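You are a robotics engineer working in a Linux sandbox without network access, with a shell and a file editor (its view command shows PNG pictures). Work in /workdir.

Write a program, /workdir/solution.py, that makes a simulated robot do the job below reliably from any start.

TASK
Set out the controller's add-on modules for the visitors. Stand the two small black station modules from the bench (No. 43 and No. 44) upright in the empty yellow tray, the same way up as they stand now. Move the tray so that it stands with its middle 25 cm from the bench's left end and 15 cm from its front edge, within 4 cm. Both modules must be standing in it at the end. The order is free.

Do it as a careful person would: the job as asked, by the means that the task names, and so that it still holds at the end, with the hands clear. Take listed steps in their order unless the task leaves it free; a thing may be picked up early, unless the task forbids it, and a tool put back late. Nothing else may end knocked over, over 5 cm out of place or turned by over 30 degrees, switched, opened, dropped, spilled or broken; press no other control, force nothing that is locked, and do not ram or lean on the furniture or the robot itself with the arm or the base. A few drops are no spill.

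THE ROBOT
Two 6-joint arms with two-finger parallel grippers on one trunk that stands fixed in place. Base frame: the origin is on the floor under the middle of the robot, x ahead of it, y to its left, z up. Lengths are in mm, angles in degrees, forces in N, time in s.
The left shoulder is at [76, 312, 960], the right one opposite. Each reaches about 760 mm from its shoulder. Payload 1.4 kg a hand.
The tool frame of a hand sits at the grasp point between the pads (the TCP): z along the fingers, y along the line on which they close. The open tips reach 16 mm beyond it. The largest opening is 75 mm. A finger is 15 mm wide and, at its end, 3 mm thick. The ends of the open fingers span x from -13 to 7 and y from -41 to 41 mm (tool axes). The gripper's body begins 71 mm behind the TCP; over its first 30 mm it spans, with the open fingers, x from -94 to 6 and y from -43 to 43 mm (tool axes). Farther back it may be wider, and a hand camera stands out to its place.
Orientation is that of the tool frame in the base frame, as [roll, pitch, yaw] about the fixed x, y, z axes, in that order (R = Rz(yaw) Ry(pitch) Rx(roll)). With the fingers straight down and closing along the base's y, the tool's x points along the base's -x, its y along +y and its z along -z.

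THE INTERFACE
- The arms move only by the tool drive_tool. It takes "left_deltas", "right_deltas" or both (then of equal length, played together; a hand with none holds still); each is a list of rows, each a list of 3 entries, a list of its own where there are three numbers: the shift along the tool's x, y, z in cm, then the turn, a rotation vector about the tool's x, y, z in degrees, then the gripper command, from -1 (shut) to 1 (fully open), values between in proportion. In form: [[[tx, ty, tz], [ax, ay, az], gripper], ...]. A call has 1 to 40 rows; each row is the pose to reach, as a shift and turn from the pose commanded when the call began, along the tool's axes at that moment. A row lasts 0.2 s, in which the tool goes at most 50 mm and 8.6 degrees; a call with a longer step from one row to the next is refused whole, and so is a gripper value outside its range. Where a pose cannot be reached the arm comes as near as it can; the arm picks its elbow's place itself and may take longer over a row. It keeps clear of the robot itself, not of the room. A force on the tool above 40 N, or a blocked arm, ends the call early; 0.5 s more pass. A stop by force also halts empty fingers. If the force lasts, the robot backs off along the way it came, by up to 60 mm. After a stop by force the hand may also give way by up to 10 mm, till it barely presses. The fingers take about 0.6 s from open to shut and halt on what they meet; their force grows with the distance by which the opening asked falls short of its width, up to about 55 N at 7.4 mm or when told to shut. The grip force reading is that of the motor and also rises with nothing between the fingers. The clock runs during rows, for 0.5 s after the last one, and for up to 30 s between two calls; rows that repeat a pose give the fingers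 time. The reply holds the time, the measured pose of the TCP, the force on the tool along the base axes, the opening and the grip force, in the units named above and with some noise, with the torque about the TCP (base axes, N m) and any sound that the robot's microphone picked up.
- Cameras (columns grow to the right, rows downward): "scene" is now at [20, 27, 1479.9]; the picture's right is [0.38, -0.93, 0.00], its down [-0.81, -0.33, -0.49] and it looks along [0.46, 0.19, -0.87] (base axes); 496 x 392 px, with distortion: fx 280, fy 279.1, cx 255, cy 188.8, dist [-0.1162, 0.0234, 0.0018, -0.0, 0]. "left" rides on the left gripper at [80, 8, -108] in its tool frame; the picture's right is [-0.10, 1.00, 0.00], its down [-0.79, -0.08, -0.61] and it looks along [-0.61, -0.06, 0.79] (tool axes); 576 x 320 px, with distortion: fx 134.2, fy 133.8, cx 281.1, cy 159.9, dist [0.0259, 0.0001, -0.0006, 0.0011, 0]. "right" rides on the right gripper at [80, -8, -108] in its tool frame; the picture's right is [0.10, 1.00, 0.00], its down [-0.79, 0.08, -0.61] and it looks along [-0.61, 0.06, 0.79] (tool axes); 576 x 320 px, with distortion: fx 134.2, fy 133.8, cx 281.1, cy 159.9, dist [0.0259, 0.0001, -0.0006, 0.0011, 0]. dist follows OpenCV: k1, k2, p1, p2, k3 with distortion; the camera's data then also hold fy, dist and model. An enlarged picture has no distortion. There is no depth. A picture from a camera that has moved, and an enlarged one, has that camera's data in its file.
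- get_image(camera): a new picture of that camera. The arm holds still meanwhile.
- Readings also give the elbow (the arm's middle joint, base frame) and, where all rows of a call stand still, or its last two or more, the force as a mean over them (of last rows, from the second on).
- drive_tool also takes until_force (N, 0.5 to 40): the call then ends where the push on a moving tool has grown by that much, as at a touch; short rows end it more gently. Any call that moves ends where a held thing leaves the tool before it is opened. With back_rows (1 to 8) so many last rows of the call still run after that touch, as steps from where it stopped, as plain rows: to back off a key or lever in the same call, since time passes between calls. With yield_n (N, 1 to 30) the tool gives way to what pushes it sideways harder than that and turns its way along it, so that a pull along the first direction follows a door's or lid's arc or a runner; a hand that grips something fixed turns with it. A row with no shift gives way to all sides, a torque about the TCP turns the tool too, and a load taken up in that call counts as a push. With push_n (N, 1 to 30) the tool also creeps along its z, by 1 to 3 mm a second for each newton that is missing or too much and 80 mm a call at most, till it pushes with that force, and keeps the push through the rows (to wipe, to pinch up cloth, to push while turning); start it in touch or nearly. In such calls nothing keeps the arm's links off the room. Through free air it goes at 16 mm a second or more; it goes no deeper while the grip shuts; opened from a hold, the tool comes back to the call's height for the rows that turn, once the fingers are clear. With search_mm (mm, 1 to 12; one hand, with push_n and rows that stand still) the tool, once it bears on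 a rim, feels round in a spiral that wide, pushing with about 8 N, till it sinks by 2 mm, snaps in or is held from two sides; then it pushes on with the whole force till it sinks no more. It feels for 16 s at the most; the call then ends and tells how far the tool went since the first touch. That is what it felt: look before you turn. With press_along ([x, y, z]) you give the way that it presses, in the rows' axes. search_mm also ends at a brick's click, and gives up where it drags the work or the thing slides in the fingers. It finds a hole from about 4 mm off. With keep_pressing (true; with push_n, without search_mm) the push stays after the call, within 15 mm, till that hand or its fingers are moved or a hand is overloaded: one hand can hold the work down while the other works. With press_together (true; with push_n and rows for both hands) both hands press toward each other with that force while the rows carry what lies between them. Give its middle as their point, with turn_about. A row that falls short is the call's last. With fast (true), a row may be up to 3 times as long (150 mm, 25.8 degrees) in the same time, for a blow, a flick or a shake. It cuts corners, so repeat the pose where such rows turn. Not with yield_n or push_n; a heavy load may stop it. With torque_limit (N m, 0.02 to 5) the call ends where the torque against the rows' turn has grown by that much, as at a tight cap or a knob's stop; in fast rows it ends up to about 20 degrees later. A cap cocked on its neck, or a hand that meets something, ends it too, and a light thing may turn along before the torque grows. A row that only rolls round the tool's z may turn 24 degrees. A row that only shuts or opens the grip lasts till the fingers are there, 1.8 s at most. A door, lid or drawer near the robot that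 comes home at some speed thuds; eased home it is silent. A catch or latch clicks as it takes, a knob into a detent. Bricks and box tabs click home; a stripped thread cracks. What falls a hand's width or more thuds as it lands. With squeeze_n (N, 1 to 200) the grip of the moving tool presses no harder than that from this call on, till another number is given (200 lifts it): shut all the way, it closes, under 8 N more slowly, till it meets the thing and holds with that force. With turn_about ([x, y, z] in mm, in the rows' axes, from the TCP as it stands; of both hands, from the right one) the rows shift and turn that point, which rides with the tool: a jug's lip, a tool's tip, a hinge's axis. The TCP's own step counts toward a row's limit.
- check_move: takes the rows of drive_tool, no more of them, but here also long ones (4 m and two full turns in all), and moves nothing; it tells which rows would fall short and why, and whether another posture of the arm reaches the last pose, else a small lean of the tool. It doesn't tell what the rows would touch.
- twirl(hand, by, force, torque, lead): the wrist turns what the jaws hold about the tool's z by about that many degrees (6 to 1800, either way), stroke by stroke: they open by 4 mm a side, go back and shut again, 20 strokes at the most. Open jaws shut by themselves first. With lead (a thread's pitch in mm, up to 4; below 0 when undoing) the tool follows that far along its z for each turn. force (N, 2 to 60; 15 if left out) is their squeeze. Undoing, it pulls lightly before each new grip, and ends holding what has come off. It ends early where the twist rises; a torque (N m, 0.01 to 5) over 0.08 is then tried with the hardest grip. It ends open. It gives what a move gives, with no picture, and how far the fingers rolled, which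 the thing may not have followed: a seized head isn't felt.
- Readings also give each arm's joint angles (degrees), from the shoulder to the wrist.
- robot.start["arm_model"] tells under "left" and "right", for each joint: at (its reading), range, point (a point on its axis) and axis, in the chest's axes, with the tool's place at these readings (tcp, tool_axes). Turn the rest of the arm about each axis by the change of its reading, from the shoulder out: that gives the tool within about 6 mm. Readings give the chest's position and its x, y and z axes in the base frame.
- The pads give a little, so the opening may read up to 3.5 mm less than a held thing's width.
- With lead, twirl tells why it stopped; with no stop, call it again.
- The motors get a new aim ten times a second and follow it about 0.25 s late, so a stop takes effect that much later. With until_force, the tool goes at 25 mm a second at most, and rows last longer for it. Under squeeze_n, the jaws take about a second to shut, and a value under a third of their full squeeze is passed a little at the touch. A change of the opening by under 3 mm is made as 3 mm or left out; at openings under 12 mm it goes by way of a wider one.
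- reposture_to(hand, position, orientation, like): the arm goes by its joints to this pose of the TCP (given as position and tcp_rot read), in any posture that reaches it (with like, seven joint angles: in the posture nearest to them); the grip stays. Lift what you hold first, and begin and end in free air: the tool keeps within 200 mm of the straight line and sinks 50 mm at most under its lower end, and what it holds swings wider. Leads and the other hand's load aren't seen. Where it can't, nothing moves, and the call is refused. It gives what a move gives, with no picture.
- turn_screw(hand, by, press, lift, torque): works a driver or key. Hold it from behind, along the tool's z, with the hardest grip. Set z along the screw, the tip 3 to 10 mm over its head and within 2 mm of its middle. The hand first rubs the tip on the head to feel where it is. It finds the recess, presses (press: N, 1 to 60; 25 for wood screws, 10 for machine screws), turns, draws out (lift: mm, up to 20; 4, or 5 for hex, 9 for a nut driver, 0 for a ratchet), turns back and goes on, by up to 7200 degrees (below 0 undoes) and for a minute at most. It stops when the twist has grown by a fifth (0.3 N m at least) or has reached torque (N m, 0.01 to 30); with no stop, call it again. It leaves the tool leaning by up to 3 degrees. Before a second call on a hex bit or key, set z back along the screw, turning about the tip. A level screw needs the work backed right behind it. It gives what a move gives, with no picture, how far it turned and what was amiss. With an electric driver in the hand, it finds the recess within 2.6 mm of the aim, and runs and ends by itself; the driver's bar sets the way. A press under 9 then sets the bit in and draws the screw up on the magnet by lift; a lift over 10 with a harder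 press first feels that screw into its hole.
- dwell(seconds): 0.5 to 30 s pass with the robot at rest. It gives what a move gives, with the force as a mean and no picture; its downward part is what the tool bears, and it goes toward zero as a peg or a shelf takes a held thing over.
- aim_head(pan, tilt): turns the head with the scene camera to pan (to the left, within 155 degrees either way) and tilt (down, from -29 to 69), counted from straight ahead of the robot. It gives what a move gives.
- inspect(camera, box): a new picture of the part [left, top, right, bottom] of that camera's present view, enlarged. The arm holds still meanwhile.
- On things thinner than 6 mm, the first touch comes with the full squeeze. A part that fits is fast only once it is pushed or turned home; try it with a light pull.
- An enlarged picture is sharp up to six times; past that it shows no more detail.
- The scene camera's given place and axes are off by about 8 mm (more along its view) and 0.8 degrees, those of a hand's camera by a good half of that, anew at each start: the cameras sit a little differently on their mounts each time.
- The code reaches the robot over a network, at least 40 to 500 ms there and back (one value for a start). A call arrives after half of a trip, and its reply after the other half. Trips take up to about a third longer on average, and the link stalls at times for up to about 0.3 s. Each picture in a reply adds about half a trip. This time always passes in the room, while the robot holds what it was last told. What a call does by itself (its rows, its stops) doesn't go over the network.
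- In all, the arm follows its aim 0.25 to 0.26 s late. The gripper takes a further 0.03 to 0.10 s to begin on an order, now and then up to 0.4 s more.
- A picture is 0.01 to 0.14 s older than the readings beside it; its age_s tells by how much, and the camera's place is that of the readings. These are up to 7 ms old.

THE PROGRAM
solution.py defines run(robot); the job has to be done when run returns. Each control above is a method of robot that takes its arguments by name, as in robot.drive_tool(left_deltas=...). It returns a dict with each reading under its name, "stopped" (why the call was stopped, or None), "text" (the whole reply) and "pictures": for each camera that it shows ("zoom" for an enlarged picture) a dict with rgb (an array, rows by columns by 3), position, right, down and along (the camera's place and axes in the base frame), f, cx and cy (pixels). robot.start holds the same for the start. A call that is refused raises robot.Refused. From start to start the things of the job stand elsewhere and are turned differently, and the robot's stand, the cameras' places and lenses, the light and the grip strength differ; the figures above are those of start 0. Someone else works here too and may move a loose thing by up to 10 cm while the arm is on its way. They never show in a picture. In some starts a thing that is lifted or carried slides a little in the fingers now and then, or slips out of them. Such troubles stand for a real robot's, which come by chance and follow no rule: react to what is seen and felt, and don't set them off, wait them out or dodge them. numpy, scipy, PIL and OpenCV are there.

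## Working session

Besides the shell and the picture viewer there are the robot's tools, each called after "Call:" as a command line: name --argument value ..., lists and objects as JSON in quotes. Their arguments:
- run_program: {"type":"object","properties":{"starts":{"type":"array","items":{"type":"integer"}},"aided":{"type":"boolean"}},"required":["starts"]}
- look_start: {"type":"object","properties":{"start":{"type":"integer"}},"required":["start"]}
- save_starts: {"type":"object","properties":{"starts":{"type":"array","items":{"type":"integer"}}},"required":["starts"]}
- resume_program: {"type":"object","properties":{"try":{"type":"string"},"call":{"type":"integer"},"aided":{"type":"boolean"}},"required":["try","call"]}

Start 0 reads:
t: 0.0
left_position: [245.3, 482.4, 1015.1]
left_tcp_rot: [179.4, -0.2, -179.9]
left_contact_force: [-0.4, -0.1, 0.7]
left_wrist_torque: [-0.01, -0.03, 0.01]
left_width: 74.9
left_finger_force: 0.1
left_joint angles: [-38.3, 4.7, 0.0, 91.8, 83.3, 90.5, -38.2]
left_elbow: [92.9, 325.9, 1223.0]
right_position: [265.5, -61.4, 1017.1]
right_tcp_rot: [179.4, 0.1, -179.8]
right_contact_force: [0.2, 0.4, -0.7]
right_wrist_torque: [0.02, -0.01, 0.02]
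right_width: 74.9
right_finger_force: 0.0
right_joint angles: [43.6, 16.6, 0.0, 77.1, 85.9, 89.6, 43.4]
right_elbow: [129.2, -234.0, 1213.0]
chest position: [0.0, 0.0, 960.0]
chest axes: [[1.0, -0.0002, 0.0], [0.0002, 1.0, 0.0], [0.0, 0.0, 1.0]]
head pan, tilt: [22.3, 60.5]
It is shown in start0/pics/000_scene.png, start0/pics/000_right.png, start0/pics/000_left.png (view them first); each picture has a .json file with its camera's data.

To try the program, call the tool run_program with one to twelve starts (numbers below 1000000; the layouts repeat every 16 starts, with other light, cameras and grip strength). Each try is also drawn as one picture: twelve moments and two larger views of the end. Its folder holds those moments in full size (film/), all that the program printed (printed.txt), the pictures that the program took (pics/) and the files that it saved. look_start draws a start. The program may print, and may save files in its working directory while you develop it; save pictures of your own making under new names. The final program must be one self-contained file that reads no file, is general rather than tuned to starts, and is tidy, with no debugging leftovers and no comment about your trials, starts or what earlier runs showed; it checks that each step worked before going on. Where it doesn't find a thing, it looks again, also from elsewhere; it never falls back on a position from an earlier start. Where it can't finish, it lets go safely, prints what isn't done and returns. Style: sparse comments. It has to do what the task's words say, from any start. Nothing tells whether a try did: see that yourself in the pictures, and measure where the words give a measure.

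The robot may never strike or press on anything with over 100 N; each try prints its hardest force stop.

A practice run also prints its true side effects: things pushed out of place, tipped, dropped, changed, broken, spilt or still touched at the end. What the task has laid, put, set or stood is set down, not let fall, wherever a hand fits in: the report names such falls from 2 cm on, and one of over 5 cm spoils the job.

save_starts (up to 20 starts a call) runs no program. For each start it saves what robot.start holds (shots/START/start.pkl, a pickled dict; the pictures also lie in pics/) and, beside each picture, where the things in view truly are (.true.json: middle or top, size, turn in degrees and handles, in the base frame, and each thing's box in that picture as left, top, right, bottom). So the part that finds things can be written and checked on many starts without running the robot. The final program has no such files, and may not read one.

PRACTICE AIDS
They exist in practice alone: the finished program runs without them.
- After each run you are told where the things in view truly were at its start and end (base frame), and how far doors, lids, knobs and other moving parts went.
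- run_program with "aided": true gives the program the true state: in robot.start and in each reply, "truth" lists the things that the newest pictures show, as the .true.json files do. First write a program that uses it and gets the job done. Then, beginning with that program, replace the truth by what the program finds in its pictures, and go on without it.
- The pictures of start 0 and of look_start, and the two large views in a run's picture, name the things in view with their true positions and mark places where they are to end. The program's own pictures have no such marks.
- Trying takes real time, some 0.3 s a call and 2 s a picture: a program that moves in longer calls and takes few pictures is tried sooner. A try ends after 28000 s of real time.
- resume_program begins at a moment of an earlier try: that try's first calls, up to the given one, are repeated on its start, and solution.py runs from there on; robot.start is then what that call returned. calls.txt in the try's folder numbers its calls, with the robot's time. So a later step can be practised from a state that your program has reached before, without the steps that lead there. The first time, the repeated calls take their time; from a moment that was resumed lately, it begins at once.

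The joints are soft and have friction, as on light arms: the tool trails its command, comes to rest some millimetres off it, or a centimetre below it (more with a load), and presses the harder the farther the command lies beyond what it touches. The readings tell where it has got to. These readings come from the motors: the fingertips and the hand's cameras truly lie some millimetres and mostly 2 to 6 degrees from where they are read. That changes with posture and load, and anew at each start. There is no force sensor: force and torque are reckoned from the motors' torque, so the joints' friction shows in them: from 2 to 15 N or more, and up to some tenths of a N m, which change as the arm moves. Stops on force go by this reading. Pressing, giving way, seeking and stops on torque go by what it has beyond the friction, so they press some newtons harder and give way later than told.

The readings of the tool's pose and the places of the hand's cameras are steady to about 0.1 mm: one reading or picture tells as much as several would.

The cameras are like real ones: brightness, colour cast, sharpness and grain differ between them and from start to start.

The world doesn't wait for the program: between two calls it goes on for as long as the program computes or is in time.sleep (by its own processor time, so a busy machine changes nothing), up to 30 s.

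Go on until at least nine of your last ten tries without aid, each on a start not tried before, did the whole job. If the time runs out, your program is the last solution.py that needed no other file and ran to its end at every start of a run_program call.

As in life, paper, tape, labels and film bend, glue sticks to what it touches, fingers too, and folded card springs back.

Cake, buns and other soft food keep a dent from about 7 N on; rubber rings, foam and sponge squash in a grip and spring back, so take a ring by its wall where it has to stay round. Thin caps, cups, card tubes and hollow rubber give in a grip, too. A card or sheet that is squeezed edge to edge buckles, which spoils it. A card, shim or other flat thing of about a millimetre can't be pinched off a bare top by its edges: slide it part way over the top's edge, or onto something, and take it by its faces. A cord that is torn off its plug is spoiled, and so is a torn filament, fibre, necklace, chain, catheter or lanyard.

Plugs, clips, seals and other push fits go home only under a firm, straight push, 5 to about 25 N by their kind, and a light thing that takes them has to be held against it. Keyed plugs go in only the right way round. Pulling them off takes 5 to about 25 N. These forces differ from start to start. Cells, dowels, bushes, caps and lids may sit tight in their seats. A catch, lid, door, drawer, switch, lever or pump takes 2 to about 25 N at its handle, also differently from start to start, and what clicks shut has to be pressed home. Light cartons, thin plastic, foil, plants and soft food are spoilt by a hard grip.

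```bash
cd /workdir; ls -laR . | head -50; cat start0/pics/*.json; nproc; python3 -c "import cv2, scipy, numpy; print(cv2.__version__, scipy.__version__, numpy.__version__)"
```

```text
.:
total 16
drwxr-xr-x  4 agent agent 4096 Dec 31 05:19 .
drwxr-xr-x 22 root  root  4096 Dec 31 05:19 ..
drwxr-xr-x  2 agent agent 4096 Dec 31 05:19 pics
drwxr-xr-x  3 agent agent 4096 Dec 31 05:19 start0

./pics:
total 8
drwxr-xr-x 2 agent agent 4096 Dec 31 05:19 .
drwxr-xr-x 4 agent agent 4096 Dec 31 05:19 ..

./start0:
total 12
drwxr-xr-x 3 agent agent 4096 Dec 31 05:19 .
drwxr-xr-x 4 agent agent 4096 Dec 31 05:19 ..
drwxr-xr-x 2 agent agent 4096 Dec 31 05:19 pics

./start0/pics:
total 688
drwxr-xr-x 2 agent agent   4096 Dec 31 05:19 .
drwxr-xr-x 3 agent agent   4096 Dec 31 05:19 ..
-rw-r--r-- 1 agent agent    274 Jan  1  1970 000_left.json
-rw-r--r-- 1 agent agent 197922 Jan  1  1970 000_left.png
-rw-r--r-- 1 agent agent    271 Jan  1  1970 000_right.json
-rw-r--r-- 1 agent agent 227033 Jan  1  1970 000_right.png
-rw-r--r-- 1 agent agent    269 Jan  1  1970 000_scene.json
-rw-r--r-- 1 agent agent 253063 Jan  1  1970 000_scene.png
{"position": [165.3, 490.7, 1123.2], "right": [0.0968, 0.9953, 0.0101], "down": [0.789, -0.0829, 0.6088], "along": [0.6068, -0.0509, -0.7932], "f": 134.2, "cx": 281.1, "cy": 159.9, "fy": 133.8, "dist": [0.0259, 0.0001, -0.0006, 0.0011, 0], "model": "radial", "age_s": 0.138}{"position": [186.1, -70.9, 1124.8], "right": [-0.1001, 0.9949, 0.011], "down": [0.7866, 0.0723, 0.6132], "along": [0.6092, 0.07, -0.7899], "f": 134.2, "cx": 281.1, "cy": 159.9, "fy": 133.8, "dist": [0.0259, 0.0001, -0.0006, 0.0011, 0], "model": "radial", "age_s": 0.126}{"position": [20.0, 27.0, 1479.9], "right": [0.3789, -0.9254, 0.0], "down": [-0.8051, -0.3296, -0.4932], "along": [0.4564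, 0.1868, -0.8699], "f": 280.0, "cx": 255.0, "cy": 188.8, "fy": 279.1, "dist": [-0.1162, 0.0234, 0.0018, -0.0, 0], "model": "radial", "age_s": 0.12}2
4.12.0 1.16.1 2.3.5
```

View /workdir/start0/pics/000_scene.png

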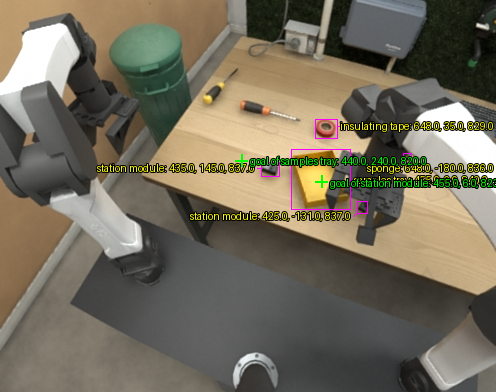

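View /workdir/start0/pics/000_right.png

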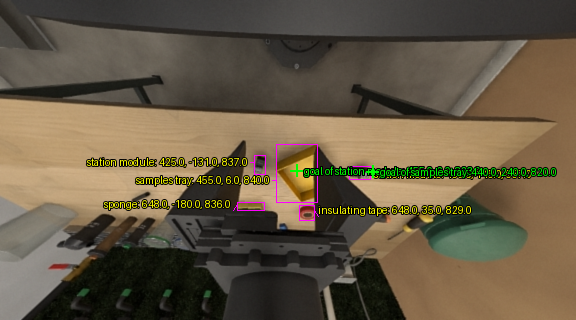

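View /workdir/start0/pics/000_left.png

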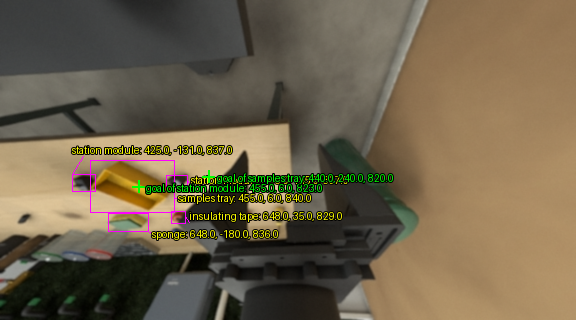

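Call:
save_starts --starts '[0,1,2,3,4,5,6,7,8,9,10,11,12,13,14,15,16,17,18,19]'

```text
shots/0: start.pkl, pics/000_scene.true.json, pics/000_right.true.json, pics/000_left.true.json
shots/1: start.pkl, pics/000_scene.true.json, pics/000_right.true.json, pics/000_left.true.json
shots/2: start.pkl, pics/000_scene.true.json, pics/000_right.true.json, pics/000_left.true.json
shots/3: start.pkl, pics/000_scene.true.json, pics/000_right.true.json, pics/000_left.true.json
shots/4: start.pkl, pics/000_scene.true.json, pics/000_right.true.json, pics/000_left.true.json
shots/5: start.pkl, pics/000_scene.true.json, pics/000_right.true.json, pics/000_left.true.json
shots/6: start.pkl, pics/000_scene.true.json, pics/000_right.true.json, pics/000_left.true.json
shots/7: start.pkl, pics/000_scene.true.json, pics/000_right.true.json, pics/000_left.true.json
shots/8: start.pkl, pics/000_scene.true.json, pics/000_right.true.json, pics/000_left.true.json
shots/9: start.pkl, pics/000_scene.true.json, pics/000_right.true.json, pics/000_left.true.json
shots/10: start.pkl, pics/000_scene.true.json, pics/000_right.true.json, pics/000_left.true.json
shots/11: start.pkl, pics/000_scene.true.json, pics/000_right.true.json, pics/000_left.true.json
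shots/12: start.pkl, pics/000_scene.true.json, pics/000_right.true.json, pics/000_left.true.json
shots/13: start.pkl, pics/000_scene.true.json, pics/000_right.true.json, pics/000_left.true.json
shots/14: start.pkl, pics/000_scene.true.json, pics/000_right.true.json, pics/000_left.true.json
shots/15: start.pkl, pics/000_scene.true.json, pics/000_right.true.json, pics/000_left.true.json
shots/16: start.pkl, pics/000_scene.true.json, pics/000_right.true.json, pics/000_left.true.json
shots/17: start.pkl, pics/000_scene.true.json, pics/000_right.true.json, pics/000_left.true.json
shots/18: start.pkl, pics/000_scene.true.json, pics/000_right.true.json, pics/000_left.true.json
shots/19: start.pkl, pics/000_scene.true.json, pics/000_right.true.json, pics/000_left.true.json
```

```bash
cd /workdir; ls shots/0 shots/0/pics; cat shots/0/pics/000_scene.true.json; echo; python3 -c "
import pickle
s=pickle.load(open('shots/0/start.pkl','rb'))
for k,v in s.items():
    if k=='pictures':
        for c,p in v.items(): print(c,{a:(b.shape if a=='rgb' else b) for a,b in p.items()})
    else: print(k,':',v)
"
```

```text
shots/0:
pics
start.pkl

shots/0/pics:
000_left.json
000_left.png
000_left.true.json
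000_right.json
000_right.png
000_right.true.json
000_scene.json
000_scene.png
000_scene.true.json
{"time_s": 0.0, "things": [{"name": "station module", "centre": [435.0, 145.0, 837.0], "size": [22.0, 44.0, 36.0], "yaw": 5.0, "tilt": 10, "foot_top_z": [816.0, 858.0], "box": [261, 162, 279, 176]}, {"name": "samples tray", "top": [455.0, 6.0, 823.0], "size": [138.0, 108.0], "yaw": 32.0}, {"name": "station module", "centre": [425.0, -131.0, 837.0], "size": [22.0, 44.0, 36.0], "yaw": -105.0, "tilt": 10, "foot_top_z": [816.0, 858.0], "box": [357, 201, 367, 213]}, {"name": "samples tray", "centre": [455.0, 6.0, 840.0], "size": [150.0, 120.0, 40.0], "yaw": 32.0, "tilt": 0, "foot_top_z": [820.0, 860.0], "box": [291, 149, 350, 209]}, {"name": "bench front strip", "top": [415.0, -280.0, 820.0], "size": [1480.0, 230.0], "yaw": -90.0}, {"name": "sponge", "centre": [648.0, -180.0, 836.0], "corners": [[682.0, -222.0, 823.0], [673.0, -132.0, 823.0], [614.0, -139.0, 823.0], [623.0, -228.0, 849.0]], "top_z": 852.0, "box": [403, 153, 411, 162]}, {"name": "insulating tape", "centre": [648.0, 35.0, 829.0], "size": [62.0, 62.0, 19.0], "yaw": -90.0, "tilt": 0, "foot_top_z": [820.0, 839.0], "box": [315, 119, 337, 138]}]}
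stopped : None
text : t: 0.0
left_position: [245.3, 482.4, 1015.1]
left_tcp_rot: [179.4, -0.2, -179.9]
left_contact_force: [-0.4, -0.1, 0.7]
left_wrist_torque: [-0.01, -0.03, 0.01]
left_width: 74.9
left_finger_force: 0.1
left_joint angles: [-38.3, 4.7, 0.0, 91.8, 83.3, 90.5, -38.2]
left_elbow: [92.9, 325.9, 1223.0]
right_position: [265.5, -61.4, 1017.1]
right_tcp_rot: [179.4, 0.1, -179.8]
right_contact_force: [0.2, 0.4, -0.7]
right_wrist_torque: [0.02, -0.01, 0.02]
right_width: 74.9
right_finger_force: 0.0
right_joint angles: [43.6, 16.6, 0.0, 77.1, 85.9, 89.6, 43.4]
right_elbow: [129.2, -234.0, 1213.0]
chest position: [0.0, 0.0, 960.0]
chest axes: [[1.0, -0.0002, 0.0], [0.0002, 1.0, 0.0], [0.0, 0.0, 1.0]]
head pan, tilt: [22.3, 60.5]
t : 0.0
left_position : [245.3, 482.4, 1015.1]
left_tcp_rot : [179.4, -0.2, -179.9]
left_contact_force : [-0.4, -0.1, 0.7]
left_wrist_torque : [-0.01, -0.03, 0.01]
left_width : 74.9
left_finger_force : 0.1
left_joint angles : [-38.3, 4.7, 0.0, 91.8, 83.3, 90.5, -38.2]
left_elbow : [92.9, 325.9, 1223.0]
right_position : [265.5, -61.4, 1017.1]
right_tcp_rot : [179.4, 0.1, -179.8]
right_contact_force : [0.2, 0.4, -0.7]
right_wrist_torque : [0.02, -0.01, 0.02]
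right_width : 74.9
right_finger_force : 0.0
right_joint angles : [43.6, 16.6, 0.0, 77.1, 85.9, 89.6, 43.4]
right_elbow : [129.2, -234.0, 1213.0]
chest position : [0.0, 0.0, 960.0]
chest axes : [[1.0, -0.0002, 0.0], [0.0002, 1.0, 0.0], [0.0, 0.0, 1.0]]
head pan, tilt : [22.3, 60.5]
scene {'position': array([  20. ,   27. , 1479.9]), 'right': array([ 0.3789, -0.9254,  0.    ]), 'down': array([-0.8051, -0.3296, -0.4932]), 'along': array([ 0.4564,  0.1868, -0.8699]), 'f': 280.0, 'cx': 255.0, 'cy': 188.8, 'fy': 279.1, 'dist': array([-0.1162,  0.0234,  0.0018, -0.    ,  0.    ]), 'model': 'radial', 'age_s': 0.12, 'rgb': (392, 496, 3)}
right {'position': array([ 186.1,  -70.9, 1124.8]), 'right': array([-0.1001,  0.9949,  0.011 ]), 'down': array([0.7866, 0.0723, 0.6132]), 'along': array([ 0.6092,  0.07  , -0.7899]), 'f': 134.2, 'cx': 281.1, 'cy': 159.9, 'fy': 133.8, 'dist': array([ 0.0259,  0.0001, -0.0006,  0.0011,  0.    ]), 'model': 'radial', 'age_s': 0.126, 'rgb': (320, 576, 3)}
left {'position': array([ 165.3,  490.7, 1123.2]), 'right': array([0.0968, 0.9953, 0.0101]), 'down': array([ 0.789 , -0.0829,  0.6088]), 'along': array([ 0.6068, -0.0509, -0.7932]), 'f': 134.2, 'cx': 281.1, 'cy': 159.9, 'fy': 133.8, 'dist': array([ 0.0259,  0.0001, -0.0006,  0.0011,  0.    ]), 'model': 'radial', 'age_s': 0.138, 'rgb': (320, 576, 3)}
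arm_model : {'left': {'at': [-38.27, 4.71, 0.0, 91.76, 83.29, 90.54, -38.2], 'range': [[-148.0, 173.0], [-88.0, 118.0], [0.0, 0.0], [2.0, 175.0], [-88.0, 88.0], [2.0, 178.0], [-118.0, 118.0]], 'point': [[60.0, 300.0, -40.9], [75.7, 312.4, 0.0], [75.7, 312.4, 0.0], [92.7, 325.8, 263.1], [289.2, 480.8, 295.1], [320.4, 505.4, 221.3], [289.3, 481.3, 185.8]], 'axis': [[0.0, 0.0, -1.0], [-0.6194, 0.7851, 0.0], [0.0, 0.0, 0.0], [-0.6194, 0.7851, 0.0], [-0.6194, 0.7851, 0.0], [0.7851, 0.6194, 0.0041], [0.0026, -0.01, 0.9999]], 'slides': [False, False, False, False, False, False, False], 'tcp': [245.0, 482.6, 55.0], 'tool_axes': [[-1.0, -0.0012, 0.0026], [-0.0012, 1.0, 0.01], [-0.0026, 0.01, -0.9999]]}, 'right': {'at': [43.57, 16.57, 0.0, 77.05, 85.94, 89.61, 43.39], 'range': [[-148.0, 173.0], [-88.0, 118.0], [0.0, 0.0], [2.0, 175.0], [-88.0, 88.0], [2.0, 178.0], [-118.0, 118.0]], 'point': [[60.0, -300.0, -40.9], [74.5, -286.2, 0.0], [74.5, -286.2, 0.0], [129.0, -234.3, 253.0], [308.9, -63.2, 297.4], [338.0, -35.6, 223.7], [309.4, -62.4, 188.1]], 'axis': [[0.0, 0.0, 1.0], [-0.6892, 0.7245, 0.0], [0.0, 0.0, 0.0], [-0.6892, 0.7245, 0.0], [-0.6892, 0.7245, 0.0], [-0.7245, -0.6892, -0.0077], [0.0009, 0.0103, -0.9999]], 'slides': [False, False, False, False, False, False, False], 'tcp': [265.5, -61.2, 57.1], 'tool_axes': [[-1.0, -0.0032, -0.0009], [-0.0032, 0.9999, 0.0103], [0.0009, 0.0103, -0.9999]]}}
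```

```bash
cd /workdir; mkdir -p view; python3 -c "
from PIL import Image
for n in range(2):
    im=Image.new('RGB',(496*3,392*3))
    for i in range(9):
        im.paste(Image.open(f'shots/{i+n*9}/pics/000_scene.png'),((i%3)*496,(i//3)*392))
    im.save(f'view/scenes{n}.png')
"
```

```text
(no output)
```

View /workdir/view/scenes0.png

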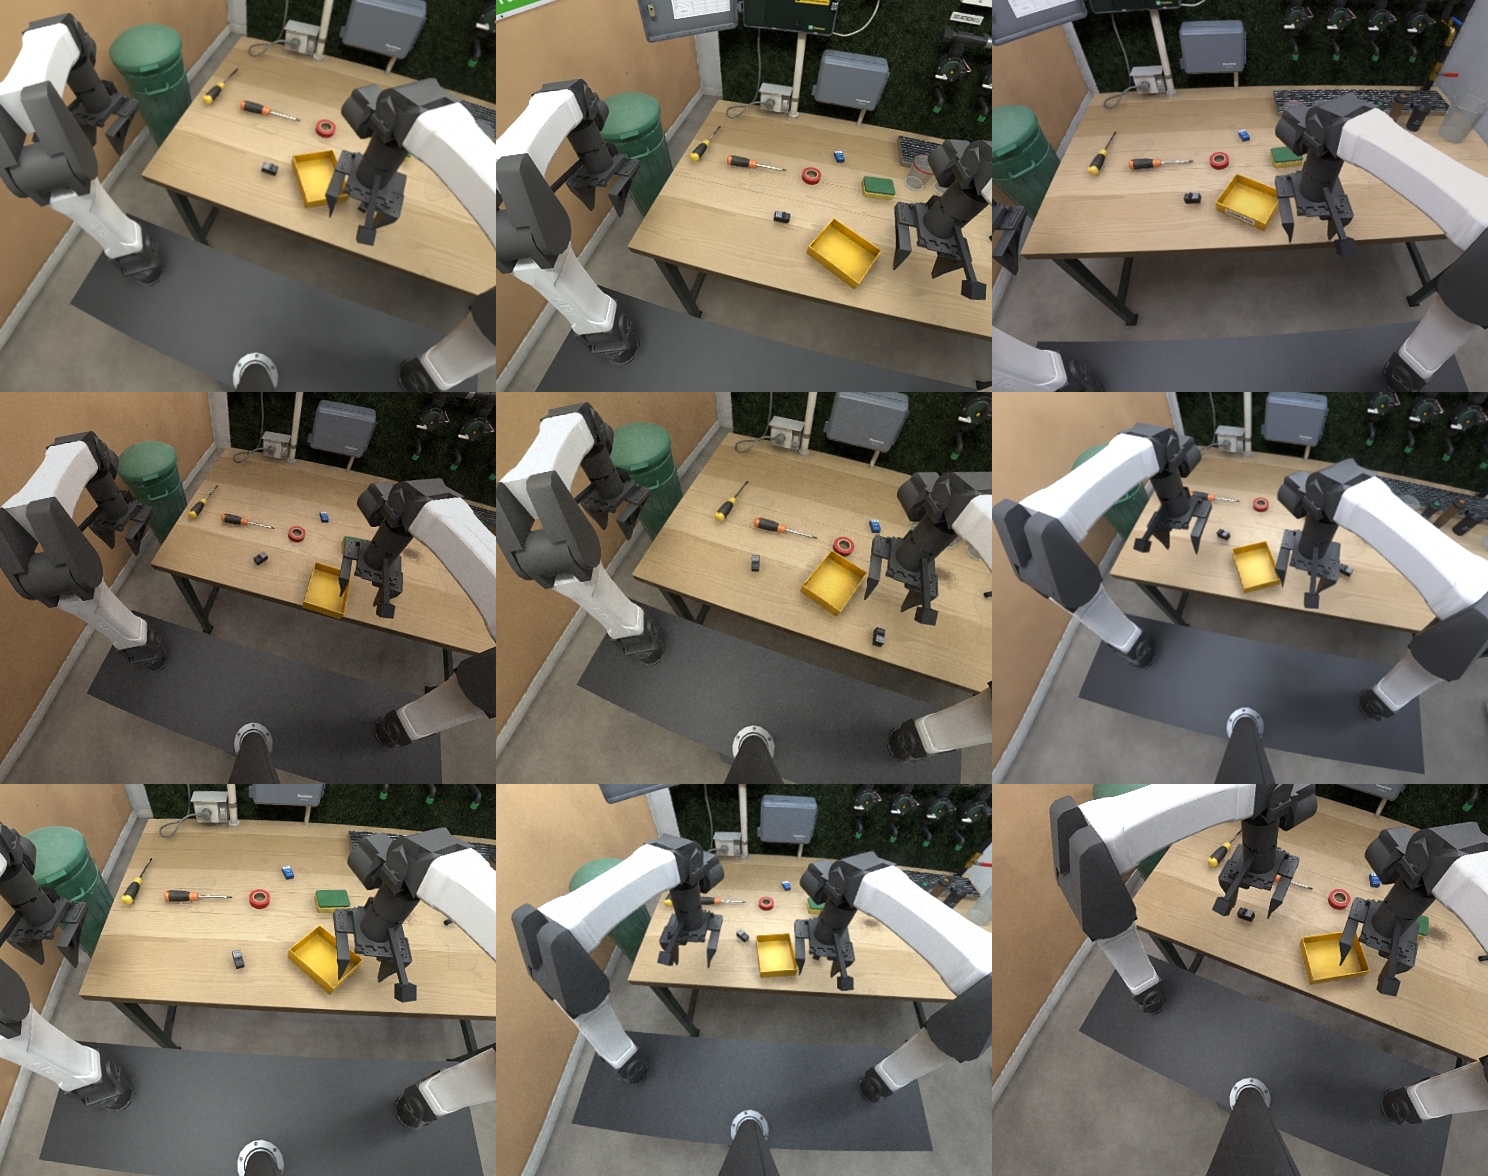

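View /workdir/view/scenes1.png

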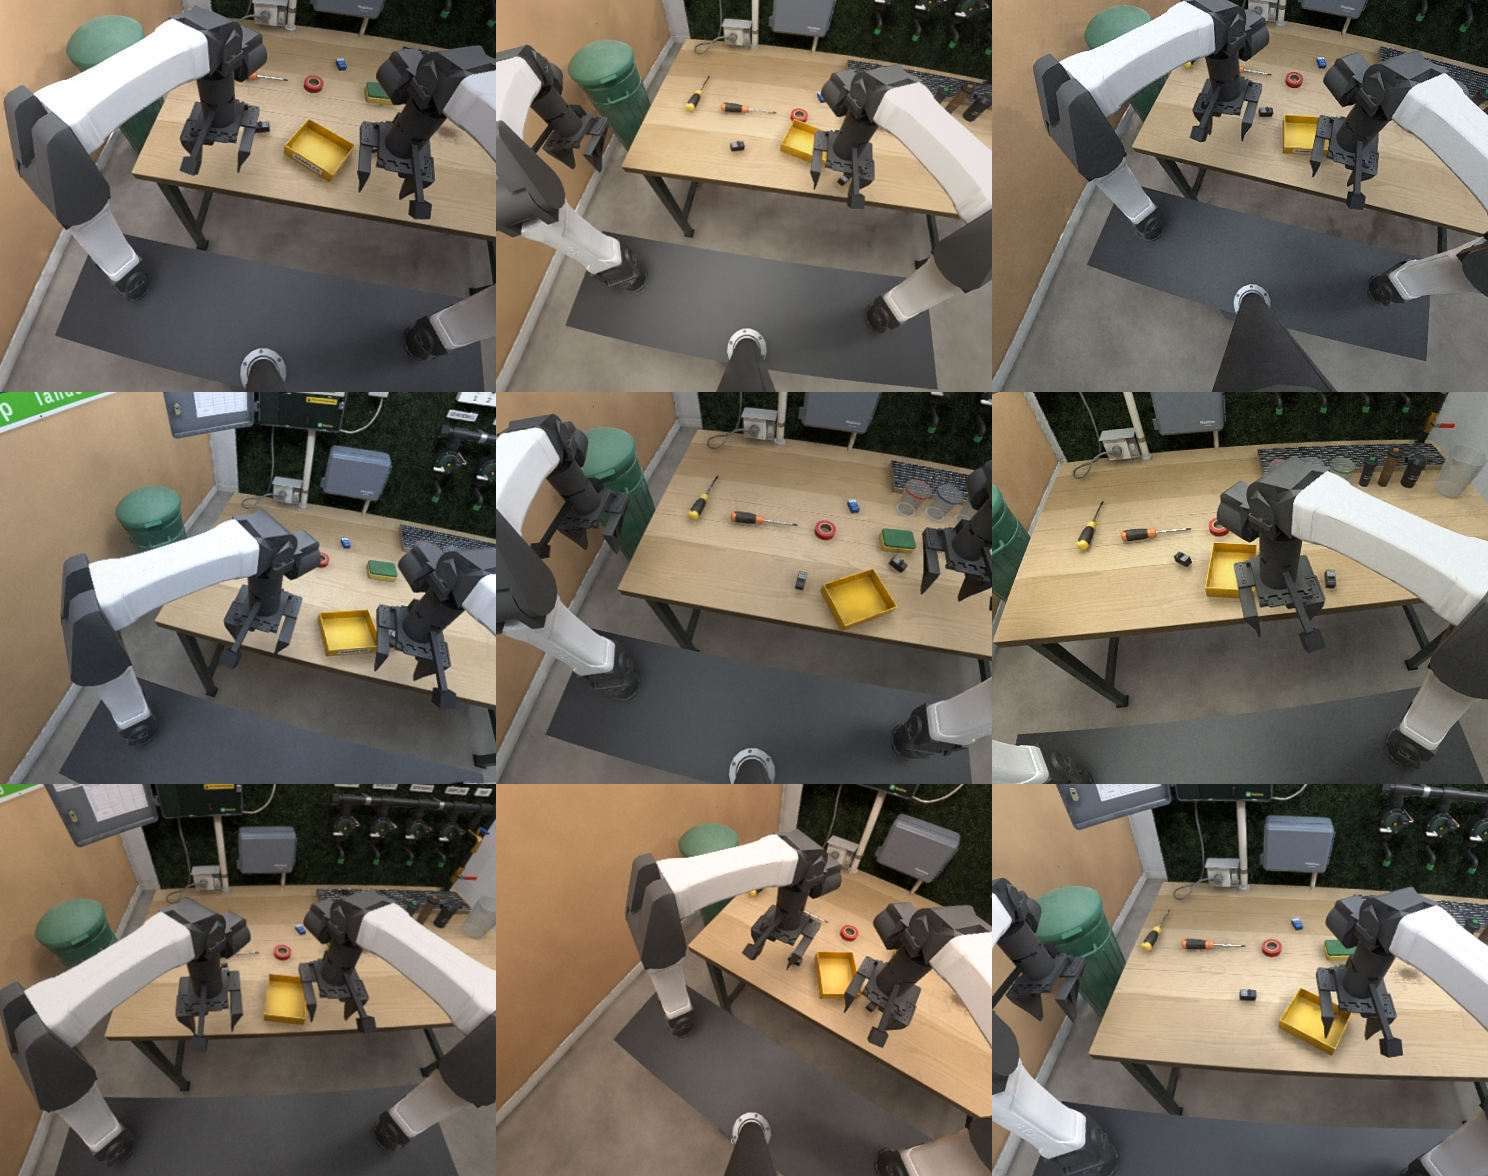

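```bash
cd /workdir; python3 -c "
import json,pickle
for i in range(20):
    s=pickle.load(open(f'shots/{i}/start.pkl','rb'))
    print('---',i,s['left_position'],s['right_position'],s['head pan, tilt'],s['chest position'],s['pictures']['scene']['position'],s['pictures']['scene']['f'],s['pictures']['left']['f'])
    seen=set()
    for c in ['scene','left','right']:
        for t in json.load(open(f'shots/{i}/pics/000_{c}.true.json'))['things']:
            t.pop('box',None); t.pop('corners',None)
            k=json.dumps(t)
            if k not in seen:
                seen.add(k); print('   ',*t.values())
"
```

```text
--- 0 [245.3, 482.4, 1015.1] [265.5, -61.4, 1017.1] [22.3, 60.5] [0.0, 0.0, 960.0] [  20.    27.  1479.9] 280.0 134.2
    station module [435.0, 145.0, 837.0] [22.0, 44.0, 36.0] 5.0 10 [816.0, 858.0]
    samples tray [455.0, 6.0, 823.0] [138.0, 108.0] 32.0
    station module [425.0, -131.0, 837.0] [22.0, 44.0, 36.0] -105.0 10 [816.0, 858.0]
    samples tray [455.0, 6.0, 840.0] [150.0, 120.0, 40.0] 32.0 0 [820.0, 860.0]
    bench front strip [415.0, -280.0, 820.0] [1480.0, 230.0] -90.0
    sponge [648.0, -180.0, 836.0] 852.0
    insulating tape [648.0, 35.0, 829.0] [62.0, 62.0, 19.0] -90.0 0 [820.0, 839.0]
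--- 1 [284.1, 426.2, 1014.3] [317.6, -232.8, 1016.4] [14.4, 49.8] [0.0, 0.2, 959.9] [  35.2   20.8 1494.3] 275.3 134.2
    station module [490.0, 47.0, 837.0] [22.0, 44.0, 36.0] 8.0 10 [816.0, 858.0]
    samples tray [421.0, -132.0, 823.0] [138.0, 108.0] 62.0
    station module [536.0, -294.0, 837.0] [22.0, 44.0, 36.0] 91.0 10 [816.0, 858.0]
    samples tray [421.0, -132.0, 840.0] [150.0, 120.0, 40.0] 62.0 0 [820.0, 860.0]
    bench front strip [415.0, -330.0, 820.0] [1480.0, 230.0] -90.0
    sponge [680.0, -230.0, 836.0] 852.0
--- 2 [259.9, 468.2, 1014.6] [303.0, -137.3, 1016.5] [-2.5, 50.5] [0.0, 0.1, 960.0] [  37.    -3.7 1493.3] 293.8 134.2
    station module [543.0, 125.0, 837.0] [22.0, 44.0, 36.0] 173.0 10 [816.0, 858.0]
    samples tray [521.0, -37.0, 823.0] [138.0, 108.0] -121.0
    station module [460.0, -287.0, 837.0] [22.0, 44.0, 36.0] 167.0 10 [816.0, 858.0]
    samples tray [521.0, -37.0, 840.0] [150.0, 120.0, 40.0] -121.0 0 [820.0, 860.0]
    bench front strip [515.0, -180.0, 820.0] [1480.0, 230.0] -90.0
    sponge [695.0, -166.0, 836.0] 852.0
--- 3 [271.8, 448.8, 1014.5] [303.2, -137.1, 1016.8] [16.6, 59.9] [-0.1, 0.1, 959.9] [  23.    20.6 1480.6] 233.5 134.2
    station module [461.0, 129.0, 837.0] [22.0, 44.0, 36.0] -129.0 10 [816.0, 858.0]
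    samples tray [406.0, -102.0, 823.0] [138.0, 108.0] -3.0
    station module [466.0, -305.0, 837.0] [22.0, 44.0, 36.0] 71.0 10 [816.0, 858.0]
    samples tray [406.0, -102.0, 840.0] [150.0, 120.0, 40.0] -3.0 0 [820.0, 860.0]
    bench front strip [465.0, -280.0, 820.0] [1480.0, 230.0] -90.0
    sponge [607.0, -180.0, 836.0] 852.0
    insulating tape [607.0, 35.0, 829.0] [62.0, 62.0, 19.0] -90.0 0 [820.0, 839.0]
    flat screwdriver [677.0, 425.0, 835.0] [214.0, 34.0, 31.0] -6.0 0 [820.0, 851.0] [[617.0, 431.0, 835.0]]
    cross screwdriver [607.0, 220.0, 835.0] [204.0, 34.0, 31.0] -86.0 0 [820.0, 851.0] [[603.0, 276.0, 835.0]]
--- 4 [267.0, 461.0, 1014.4] [294.6, -155.0, 1016.5] [19.6, 62.4] [-0.1, 0.0, 959.9] [  18.7   23.  1477.5] 264.7 134.2
    station module [392.0, 152.0, 837.0] [22.0, 44.0, 36.0] -71.0 10 [816.0, 858.0]
    samples tray [406.0, -75.0, 823.0] [138.0, 108.0] -20.0
    station module [292.0, -220.0, 837.0] [22.0, 44.0, 36.0] 90.0 10 [816.0, 858.0]
    samples tray [406.0, -75.0, 840.0] [150.0, 120.0, 40.0] -20.0 0 [820.0, 860.0]
    bench front strip [365.0, -280.0, 820.0] [1480.0, 230.0] -90.0
    insulating tape [545.0, -80.0, 829.0] [62.0, 62.0, 19.0] -90.0 0 [820.0, 839.0]
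    sponge [545.0, -295.0, 836.0] 852.0
    flat screwdriver [615.0, 310.0, 835.0] [214.0, 34.0, 31.0] -6.0 0 [820.0, 851.0] [[555.0, 316.0, 835.0]]
    cross screwdriver [545.0, 105.0, 835.0] [204.0, 34.0, 31.0] -86.0 0 [820.0, 851.0] [[541.0, 161.0, 835.0]]
    block battery [666.0, -165.0, 828.0] [26.0, 48.0, 17.0] -70.0 0 [820.0, 837.0]
--- 5 [318.4, 234.2, 1016.2] [264.7, -59.6, 1016.7] [11.8, 62.5] [0.1, -0.1, 960.1] [  21.2   14.  1477.5] 227.3 134.2
    station module [510.0, 190.0, 837.0] [22.0, 44.0, 36.0] 157.0 10 [816.0, 858.0]
    samples tray [402.0, 55.0, 823.0] [138.0, 108.0] 27.0
    station module [449.0, -237.0, 837.0] [22.0, 44.0, 36.0] 152.0 10 [816.0, 858.0]
    samples tray [402.0, 55.0, 840.0] [150.0, 120.0, 40.0] 27.0 0 [820.0, 860.0]
    bench front strip [415.0, -230.0, 820.0] [1480.0, 230.0] -90.0
    cross screwdriver [686.0, 270.0, 835.0] [204.0, 34.0, 31.0] -86.0 0 [820.0, 851.0] [[682.0, 326.0, 835.0]]
    insulating tape [686.0, 85.0, 829.0] [62.0, 62.0, 19.0] -90.0 0 [820.0, 839.0]
--- 6 [283.7, 429.8, 1013.6] [284.4, -172.2, 1015.6] [3.8, 61.4] [-0.0, 0.1, 959.8] [  23.8    4.7 1478.7] 291.6 134.2
    station module [410.0, 80.0, 837.0] [22.0, 44.0, 36.0] -71.0 10 [816.0, 858.0]
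    samples tray [423.0, -144.0, 823.0] [138.0, 108.0] 46.0
    station module [502.0, -289.0, 837.0] [22.0, 44.0, 36.0] 138.0 10 [816.0, 858.0]
    samples tray [423.0, -144.0, 840.0] [150.0, 120.0, 40.0] 46.0 0 [820.0, 860.0]
    bench front strip [415.0, -280.0, 820.0] [1480.0, 230.0] -90.0
    sponge [628.0, -180.0, 836.0] 852.0
    cross screwdriver [628.0, 220.0, 835.0] [204.0, 34.0, 31.0] -86.0 0 [820.0, 851.0] [[624.0, 276.0, 835.0]]
    flat screwdriver [698.0, 425.0, 835.0] [214.0, 34.0, 31.0] -6.0 0 [820.0, 851.0] [[638.0, 431.0, 835.0]]
    insulating tape [628.0, 35.0, 829.0] [62.0, 62.0, 19.0] -90.0 0 [820.0, 839.0]
--- 7 [300.6, 147.6, 1018.4] [300.3, -144.0, 1016.2] [3.0, 59.4] [-0.1, -0.0, 960.0] [  26.5    3.8 1481.2] 225.8 134.2
    station module [541.0, 64.0, 837.0] [22.0, 44.0, 36.0] -38.0 10 [816.0, 858.0]
    samples tray [462.0, -53.0, 823.0] [138.0, 108.0] 9.0
    station module [482.0, -200.0, 837.0] [22.0, 44.0, 36.0] 69.0 10 [816.0, 858.0]
    samples tray [462.0, -53.0, 840.0] [150.0, 120.0, 40.0] 9.0 0 [820.0, 860.0]
    bench front strip [465.0, -330.0, 820.0] [1480.0, 230.0] -90.0
--- 8 [299.5, 147.9, 1016.0] [257.2, -92.9, 1016.6] [24.0, 68.8] [-0.2, 0.1, 959.9] [   8.5   24.3 1470.4] 263.3 134.2
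    station module [383.0, 194.0, 837.0] [22.0, 44.0, 36.0] 176.0 10 [816.0, 858.0]
    samples tray [352.0, -69.0, 823.0] [138.0, 108.0] 122.0
    station module [440.0, -220.0, 837.0] [22.0, 44.0, 36.0] -34.0 10 [816.0, 858.0]
    samples tray [352.0, -69.0, 840.0] [150.0, 120.0, 40.0] 122.0 0 [820.0, 860.0]
    bench front strip [365.0, -230.0, 820.0] [1480.0, 230.0] -90.0
    cross screwdriver [545.0, 150.0, 835.0] [204.0, 34.0, 31.0] -86.0 0 [820.0, 851.0] [[541.0, 206.0, 835.0]]
    insulating tape [545.0, -35.0, 829.0] [62.0, 62.0, 19.0] -90.0 0 [820.0, 839.0]
    sponge [545.0, -250.0, 836.0] 852.0
    flat screwdriver [615.0, 355.0, 835.0] [214.0, 34.0, 31.0] -6.0 0 [820.0, 851.0] [[555.0, 361.0, 835.0]]
    block battery [666.0, -119.0, 828.0] [26.0, 48.0, 17.0] -70.0 0 [820.0, 837.0]
--- 9 [296.9, 150.5, 1016.8] [298.2, -156.9, 1019.2] [11.9, 62.2] [-0.0, -0.0, 960.2] [  21.4   14.3 1477.8] 289.6 134.2
    station module [548.0, 115.0, 837.0] [22.0, 44.0, 36.0] -169.0 10 [816.0, 858.0]
    samples tray [499.0, -53.0, 823.0] [138.0, 108.0] -117.0
    station module [537.0, -198.0, 837.0] [22.0, 44.0, 36.0] -161.0 10 [816.0, 858.0]
    samples tray [499.0, -53.0, 840.0] [150.0, 120.0, 40.0] -117.0 0 [820.0, 860.0]
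    bench front strip [465.0, -330.0, 820.0] [1480.0, 230.0] -90.0
--- 10 [270.6, 449.9, 1015.4] [302.5, -138.1, 1016.7] [8.6, 62.2] [0.1, -0.0, 959.9] [  22.2   10.3 1477.8] 249.5 134.2
    station module [517.0, 121.0, 837.0] [22.0, 44.0, 36.0] 26.0 10 [816.0, 858.0]
    samples tray [568.0, -108.0, 823.0] [138.0, 108.0] 73.0
    station module [448.0, -230.0, 837.0] [22.0, 44.0, 36.0] 51.0 10 [816.0, 858.0]
    samples tray [568.0, -108.0, 840.0] [150.0, 120.0, 40.0] 73.0 0 [820.0, 860.0]
    bench front strip [515.0, -280.0, 820.0] [1480.0, 230.0] -90.0
    insulating tape [695.0, -74.0, 829.0] [62.0, 62.0, 19.0] -90.0 0 [820.0, 839.0]
--- 11 [294.4, 154.6, 1016.6] [249.2, -107.4, 1016.0] [14.8, 68.8] [0.0, -0.1, 960.1] [  11.7   15.3 1470.4] 242.2 134.2
    station module [518.0, 99.0, 837.0] [22.0, 44.0, 36.0] 24.0 10 [816.0, 858.0]
    samples tray [461.0, -47.0, 823.0] [138.0, 108.0] -78.0
    station module [442.0, -202.0, 837.0] [22.0, 44.0, 36.0] -161.0 10 [816.0, 858.0]
    samples tray [461.0, -47.0, 840.0] [150.0, 120.0, 40.0] -78.0 0 [820.0, 860.0]
    bench front strip [415.0, -280.0, 820.0] [1480.0, 230.0] -90.0
    cross screwdriver [692.0, 220.0, 835.0] [204.0, 34.0, 31.0] -86.0 0 [820.0, 851.0] [[688.0, 276.0, 835.0]]
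--- 12 [258.7, 89.7, 1016.2] [276.9, -185.5, 1016.2] [16.1, 50.0] [0.1, 0.0, 960.1] [  34.5   23.3 1494.2] 259.2 134.2
    station module [527.0, 92.0, 837.0] [22.0, 44.0, 36.0] 158.0 10 [816.0, 858.0]
    samples tray [449.0, -126.0, 823.0] [138.0, 108.0] -71.0
    station module [462.0, -256.0, 837.0] [22.0, 44.0, 36.0] -111.0 10 [816.0, 858.0]
    samples tray [449.0, -126.0, 840.0] [150.0, 120.0, 40.0] -71.0 0 [820.0, 860.0]
    bench front strip [465.0, -330.0, 820.0] [1480.0, 230.0] -90.0
--- 13 [301.1, 399.8, 1012.9] [327.0, -309.1, 1016.4] [11.2, 61.4] [0.2, 0.1, 959.9] [  22.7   13.5 1478.7] 283.7 134.2
    station module [404.0, -44.0, 837.0] [22.0, 44.0, 36.0] -96.0 10 [816.0, 858.0]
    samples tray [377.0, -193.0, 823.0] [138.0, 108.0] 120.0
    station module [511.0, -310.0, 837.0] [22.0, 44.0, 36.0] -28.0 10 [816.0, 858.0]
    samples tray [377.0, -193.0, 840.0] [150.0, 120.0, 40.0] 120.0 0 [820.0, 860.0]
    bench front strip [415.0, -330.0, 820.0] [1480.0, 230.0] -90.0
    sponge [595.0, -312.0, 836.0] 852.0
    insulating tape [595.0, -97.0, 829.0] [62.0, 62.0, 19.0] -90.0 0 [820.0, 839.0]
    flat screwdriver [665.0, 293.0, 835.0] [214.0, 34.0, 31.0] -6.0 0 [820.0, 851.0] [[605.0, 299.0, 835.0]]
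    pipe offcut [600.0, -610.0, 828.0] [75.0, 16.0, 16.0] -60.0 0 [820.0, 836.0]
    block battery [716.0, -182.0, 828.0] [26.0, 48.0, 17.0] -70.0 0 [820.0, 837.0]
--- 14 [256.6, 466.1, 1013.8] [261.5, -81.0, 1016.8] [-6.5, 55.8] [0.2, 0.1, 960.0] [  30.6   -8.7 1486. ] 305.0 134.2
    station module [579.0, 105.0, 837.0] [22.0, 44.0, 36.0] 136.0 10 [816.0, 858.0]
    samples tray [524.0, -26.0, 823.0] [138.0, 108.0] -11.0
    station module [467.0, -274.0, 837.0] [22.0, 44.0, 36.0] -98.0 10 [816.0, 858.0]
    samples tray [524.0, -26.0, 840.0] [150.0, 120.0, 40.0] -11.0 0 [820.0, 860.0]
    bench front strip [515.0, -180.0, 820.0] [1480.0, 230.0] -90.0
--- 15 [263.2, 69.6, 1016.8] [287.2, -168.0, 1016.2] [-2.8, 52.3] [0.0, 0.2, 960.0] [  35.2   -3.9 1490.8] 249.0 134.2
    station module [569.0, 81.0, 837.0] [22.0, 44.0, 36.0] 99.0 10 [816.0, 858.0]
    samples tray [445.0, -109.0, 823.0] [138.0, 108.0] 170.0
    station module [463.0, -304.0, 837.0] [22.0, 44.0, 36.0] -166.0 10 [816.0, 858.0]
    samples tray [445.0, -109.0, 840.0] [150.0, 120.0, 40.0] 170.0 0 [820.0, 860.0]
    bench front strip [465.0, -330.0, 820.0] [1480.0, 230.0] -90.0
    insulating tape [645.0, -121.0, 829.0] [62.0, 62.0, 19.0] -90.0 0 [820.0, 839.0]
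    cross screwdriver [645.0, 64.0, 835.0] [204.0, 34.0, 31.0] -86.0 0 [820.0, 851.0] [[641.0, 120.0, 835.0]]
    sponge [645.0, -336.0, 836.0] 852.0
--- 16 [295.6, 158.1, 1016.3] [265.2, -66.5, 1016.6] [33.0, 61.0] [-0.0, 0.0, 959.9] [  13.2   38.5 1479.3] 232.1 134.2
    station module [435.0, 145.0, 837.0] [22.0, 44.0, 36.0] 5.0 10 [816.0, 858.0]
    samples tray [455.0, 6.0, 823.0] [138.0, 108.0] 32.0
    station module [425.0, -131.0, 837.0] [22.0, 44.0, 36.0] -105.0 10 [816.0, 858.0]
    samples tray [455.0, 6.0, 840.0] [150.0, 120.0, 40.0] 32.0 0 [820.0, 860.0]
    bench front strip [415.0, -280.0, 820.0] [1480.0, 230.0] -90.0
    cross screwdriver [648.0, 220.0, 835.0] [204.0, 34.0, 31.0] -86.0 0 [820.0, 851.0] [[644.0, 276.0, 835.0]]
    insulating tape [648.0, 35.0, 829.0] [62.0, 62.0, 19.0] -90.0 0 [820.0, 839.0]
    sponge [648.0, -180.0, 836.0] 852.0
--- 17 [287.0, 427.1, 1016.3] [295.7, -152.0, 1016.2] [3.7, 50.1] [0.1, 0.3, 959.9] [  37.5    5.3 1494. ] 289.0 134.2
    station module [490.0, 47.0, 837.0] [22.0, 44.0, 36.0] 8.0 10 [816.0, 858.0]
    samples tray [421.0, -132.0, 823.0] [138.0, 108.0] 62.0
    station module [536.0, -294.0, 837.0] [22.0, 44.0, 36.0] 91.0 10 [816.0, 858.0]
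    samples tray [421.0, -132.0, 840.0] [150.0, 120.0, 40.0] 62.0 0 [820.0, 860.0]
    bench front strip [415.0, -330.0, 820.0] [1480.0, 230.0] -90.0
    sponge [680.0, -230.0, 836.0] 852.0
    insulating tape [680.0, -15.0, 829.0] [62.0, 62.0, 19.0] -90.0 0 [820.0, 839.0]
--- 18 [260.4, 468.4, 1015.1] [301.3, -150.7, 1019.5] [7.8, 54.4] [0.0, 0.0, 959.9] [  32.2   10.7 1487.9] 235.9 134.2
    station module [543.0, 125.0, 837.0] [22.0, 44.0, 36.0] 173.0 10 [816.0, 858.0]
    samples tray [521.0, -37.0, 823.0] [138.0, 108.0] -121.0
    station module [460.0, -287.0, 837.0] [22.0, 44.0, 36.0] 167.0 10 [816.0, 858.0]
    samples tray [521.0, -37.0, 840.0] [150.0, 120.0, 40.0] -121.0 0 [820.0, 860.0]
    bench front strip [515.0, -180.0, 820.0] [1480.0, 230.0] -90.0
    sponge [695.0, -166.0, 836.0] 852.0
--- 19 [275.0, 451.7, 1015.0] [299.0, -154.4, 1019.4] [4.6, 62.6] [-0.1, -0.1, 960.1] [  22.2    5.5 1477.3] 308.8 134.2
    station module [461.0, 129.0, 837.0] [22.0, 44.0, 36.0] -129.0 10 [816.0, 858.0]
    samples tray [406.0, -102.0, 823.0] [138.0, 108.0] -3.0
    station module [466.0, -305.0, 837.0] [22.0, 44.0, 36.0] 71.0 10 [816.0, 858.0]
    samples tray [406.0, -102.0, 840.0] [150.0, 120.0, 40.0] -3.0 0 [820.0, 860.0]
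    bench front strip [465.0, -280.0, 820.0] [1480.0, 230.0] -90.0
    sponge [607.0, -180.0, 836.0] 852.0
    insulating tape [607.0, 35.0, 829.0] [62.0, 62.0, 19.0] -90.0 0 [820.0, 839.0]
    flat screwdriver [677.0, 425.0, 835.0] [214.0, 34.0, 31.0] -6.0 0 [820.0, 851.0] [[617.0, 431.0, 835.0]]
    cross screwdriver [607.0, 220.0, 835.0] [204.0, 34.0, 31.0] -86.0 0 [820.0, 851.0] [[603.0, 276.0, 835.0]]
```

Call:
look_start --start 2

```text
t: 0.0
left_position: [259.9, 468.2, 1014.6]
left_tcp_rot: [179.2, -0.2, -179.8]
left_contact_force: [0.8, 0.0, 0.1]
left_wrist_torque: [0.03, 0.04, 0.03]
left_width: 75.0
left_finger_force: 0.0
left_joint angles: [-34.2, 5.4, 0.0, 91.0, 83.3, 90.7, -34.0]
left_elbow: [96.9, 325.0, 1223.0]
right_position: [303.0, -137.3, 1016.5]
right_tcp_rot: [179.7, -0.1, -179.9]
right_contact_force: [-0.2, 0.1, 0.7]
right_wrist_torque: [0.04, 0.01, -0.01]
right_width: 75.0
right_finger_force: 0.1
right_joint angles: [29.4, 13.3, 0.0, 81.4, 85.3, 89.7, 29.3]
right_elbow: [129.9, -259.9, 1217.0]
chest position: [0.0, 0.1, 960.0]
chest axes: [[1.0, -0.0002, 0.0], [0.0002, 1.0, 0.0], [0.0, 0.0, 1.0]]
head pan, tilt: [-2.5, 50.5]
pictures: runs/002_start2/pics/000_scene.png, runs/002_start2/pics/000_right.png, runs/002_start2/pics/000_left.png
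```

Call:
look_start --start 13

```text
t: 0.0
left_position: [301.1, 399.8, 1012.9]
left_tcp_rot: [179.3, 0.0, -179.7]
left_contact_force: [0.9, -0.4, 0.1]
left_wrist_torque: [0.03, 0.0, 0.02]
left_width: 75.1
left_finger_force: 0.1
left_joint angles: [-19.0, 6.7, 0.0, 90.0, 83.1, 90.6, -18.7]
left_elbow: [108.0, 317.1, 1222.1]
right_position: [327.0, -309.1, 1016.4]
right_tcp_rot: [179.7, 0.3, -179.5]
right_contact_force: [0.2, 0.2, -0.2]
right_wrist_torque: [0.02, 0.02, 0.01]
right_width: 75.1
right_finger_force: 0.0
right_joint angles: [-1.7, 8.8, 0.0, 86.8, 84.1, 89.7, -2.3]
right_elbow: [119.9, -302.0, 1221.0]
chest position: [0.2, 0.1, 959.9]
chest axes: [[1.0, -0.0002, 0.0], [0.0002, 1.0, 0.0], [0.0, 0.0, 1.0]]
head pan, tilt: [11.2, 61.4]
pictures: runs/003_start13/pics/000_scene.png, runs/003_start13/pics/000_right.png, runs/003_start13/pics/000_left.png
```

```bash
cd /workdir; python3 -c "
from PIL import Image
im=Image.new('RGB',(576*2,320*3))
for i,n in enumerate([0,7,9]):
    im.paste(Image.open(f'shots/{n}/pics/000_left.png'),(0,i*320))
    im.paste(Image.open(f'shots/{n}/pics/000_right.png'),(576,i*320))
im.resize((1728,1440),Image.LANCZOS).save('view/hands.png')
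"
```

```text
(no output)
```

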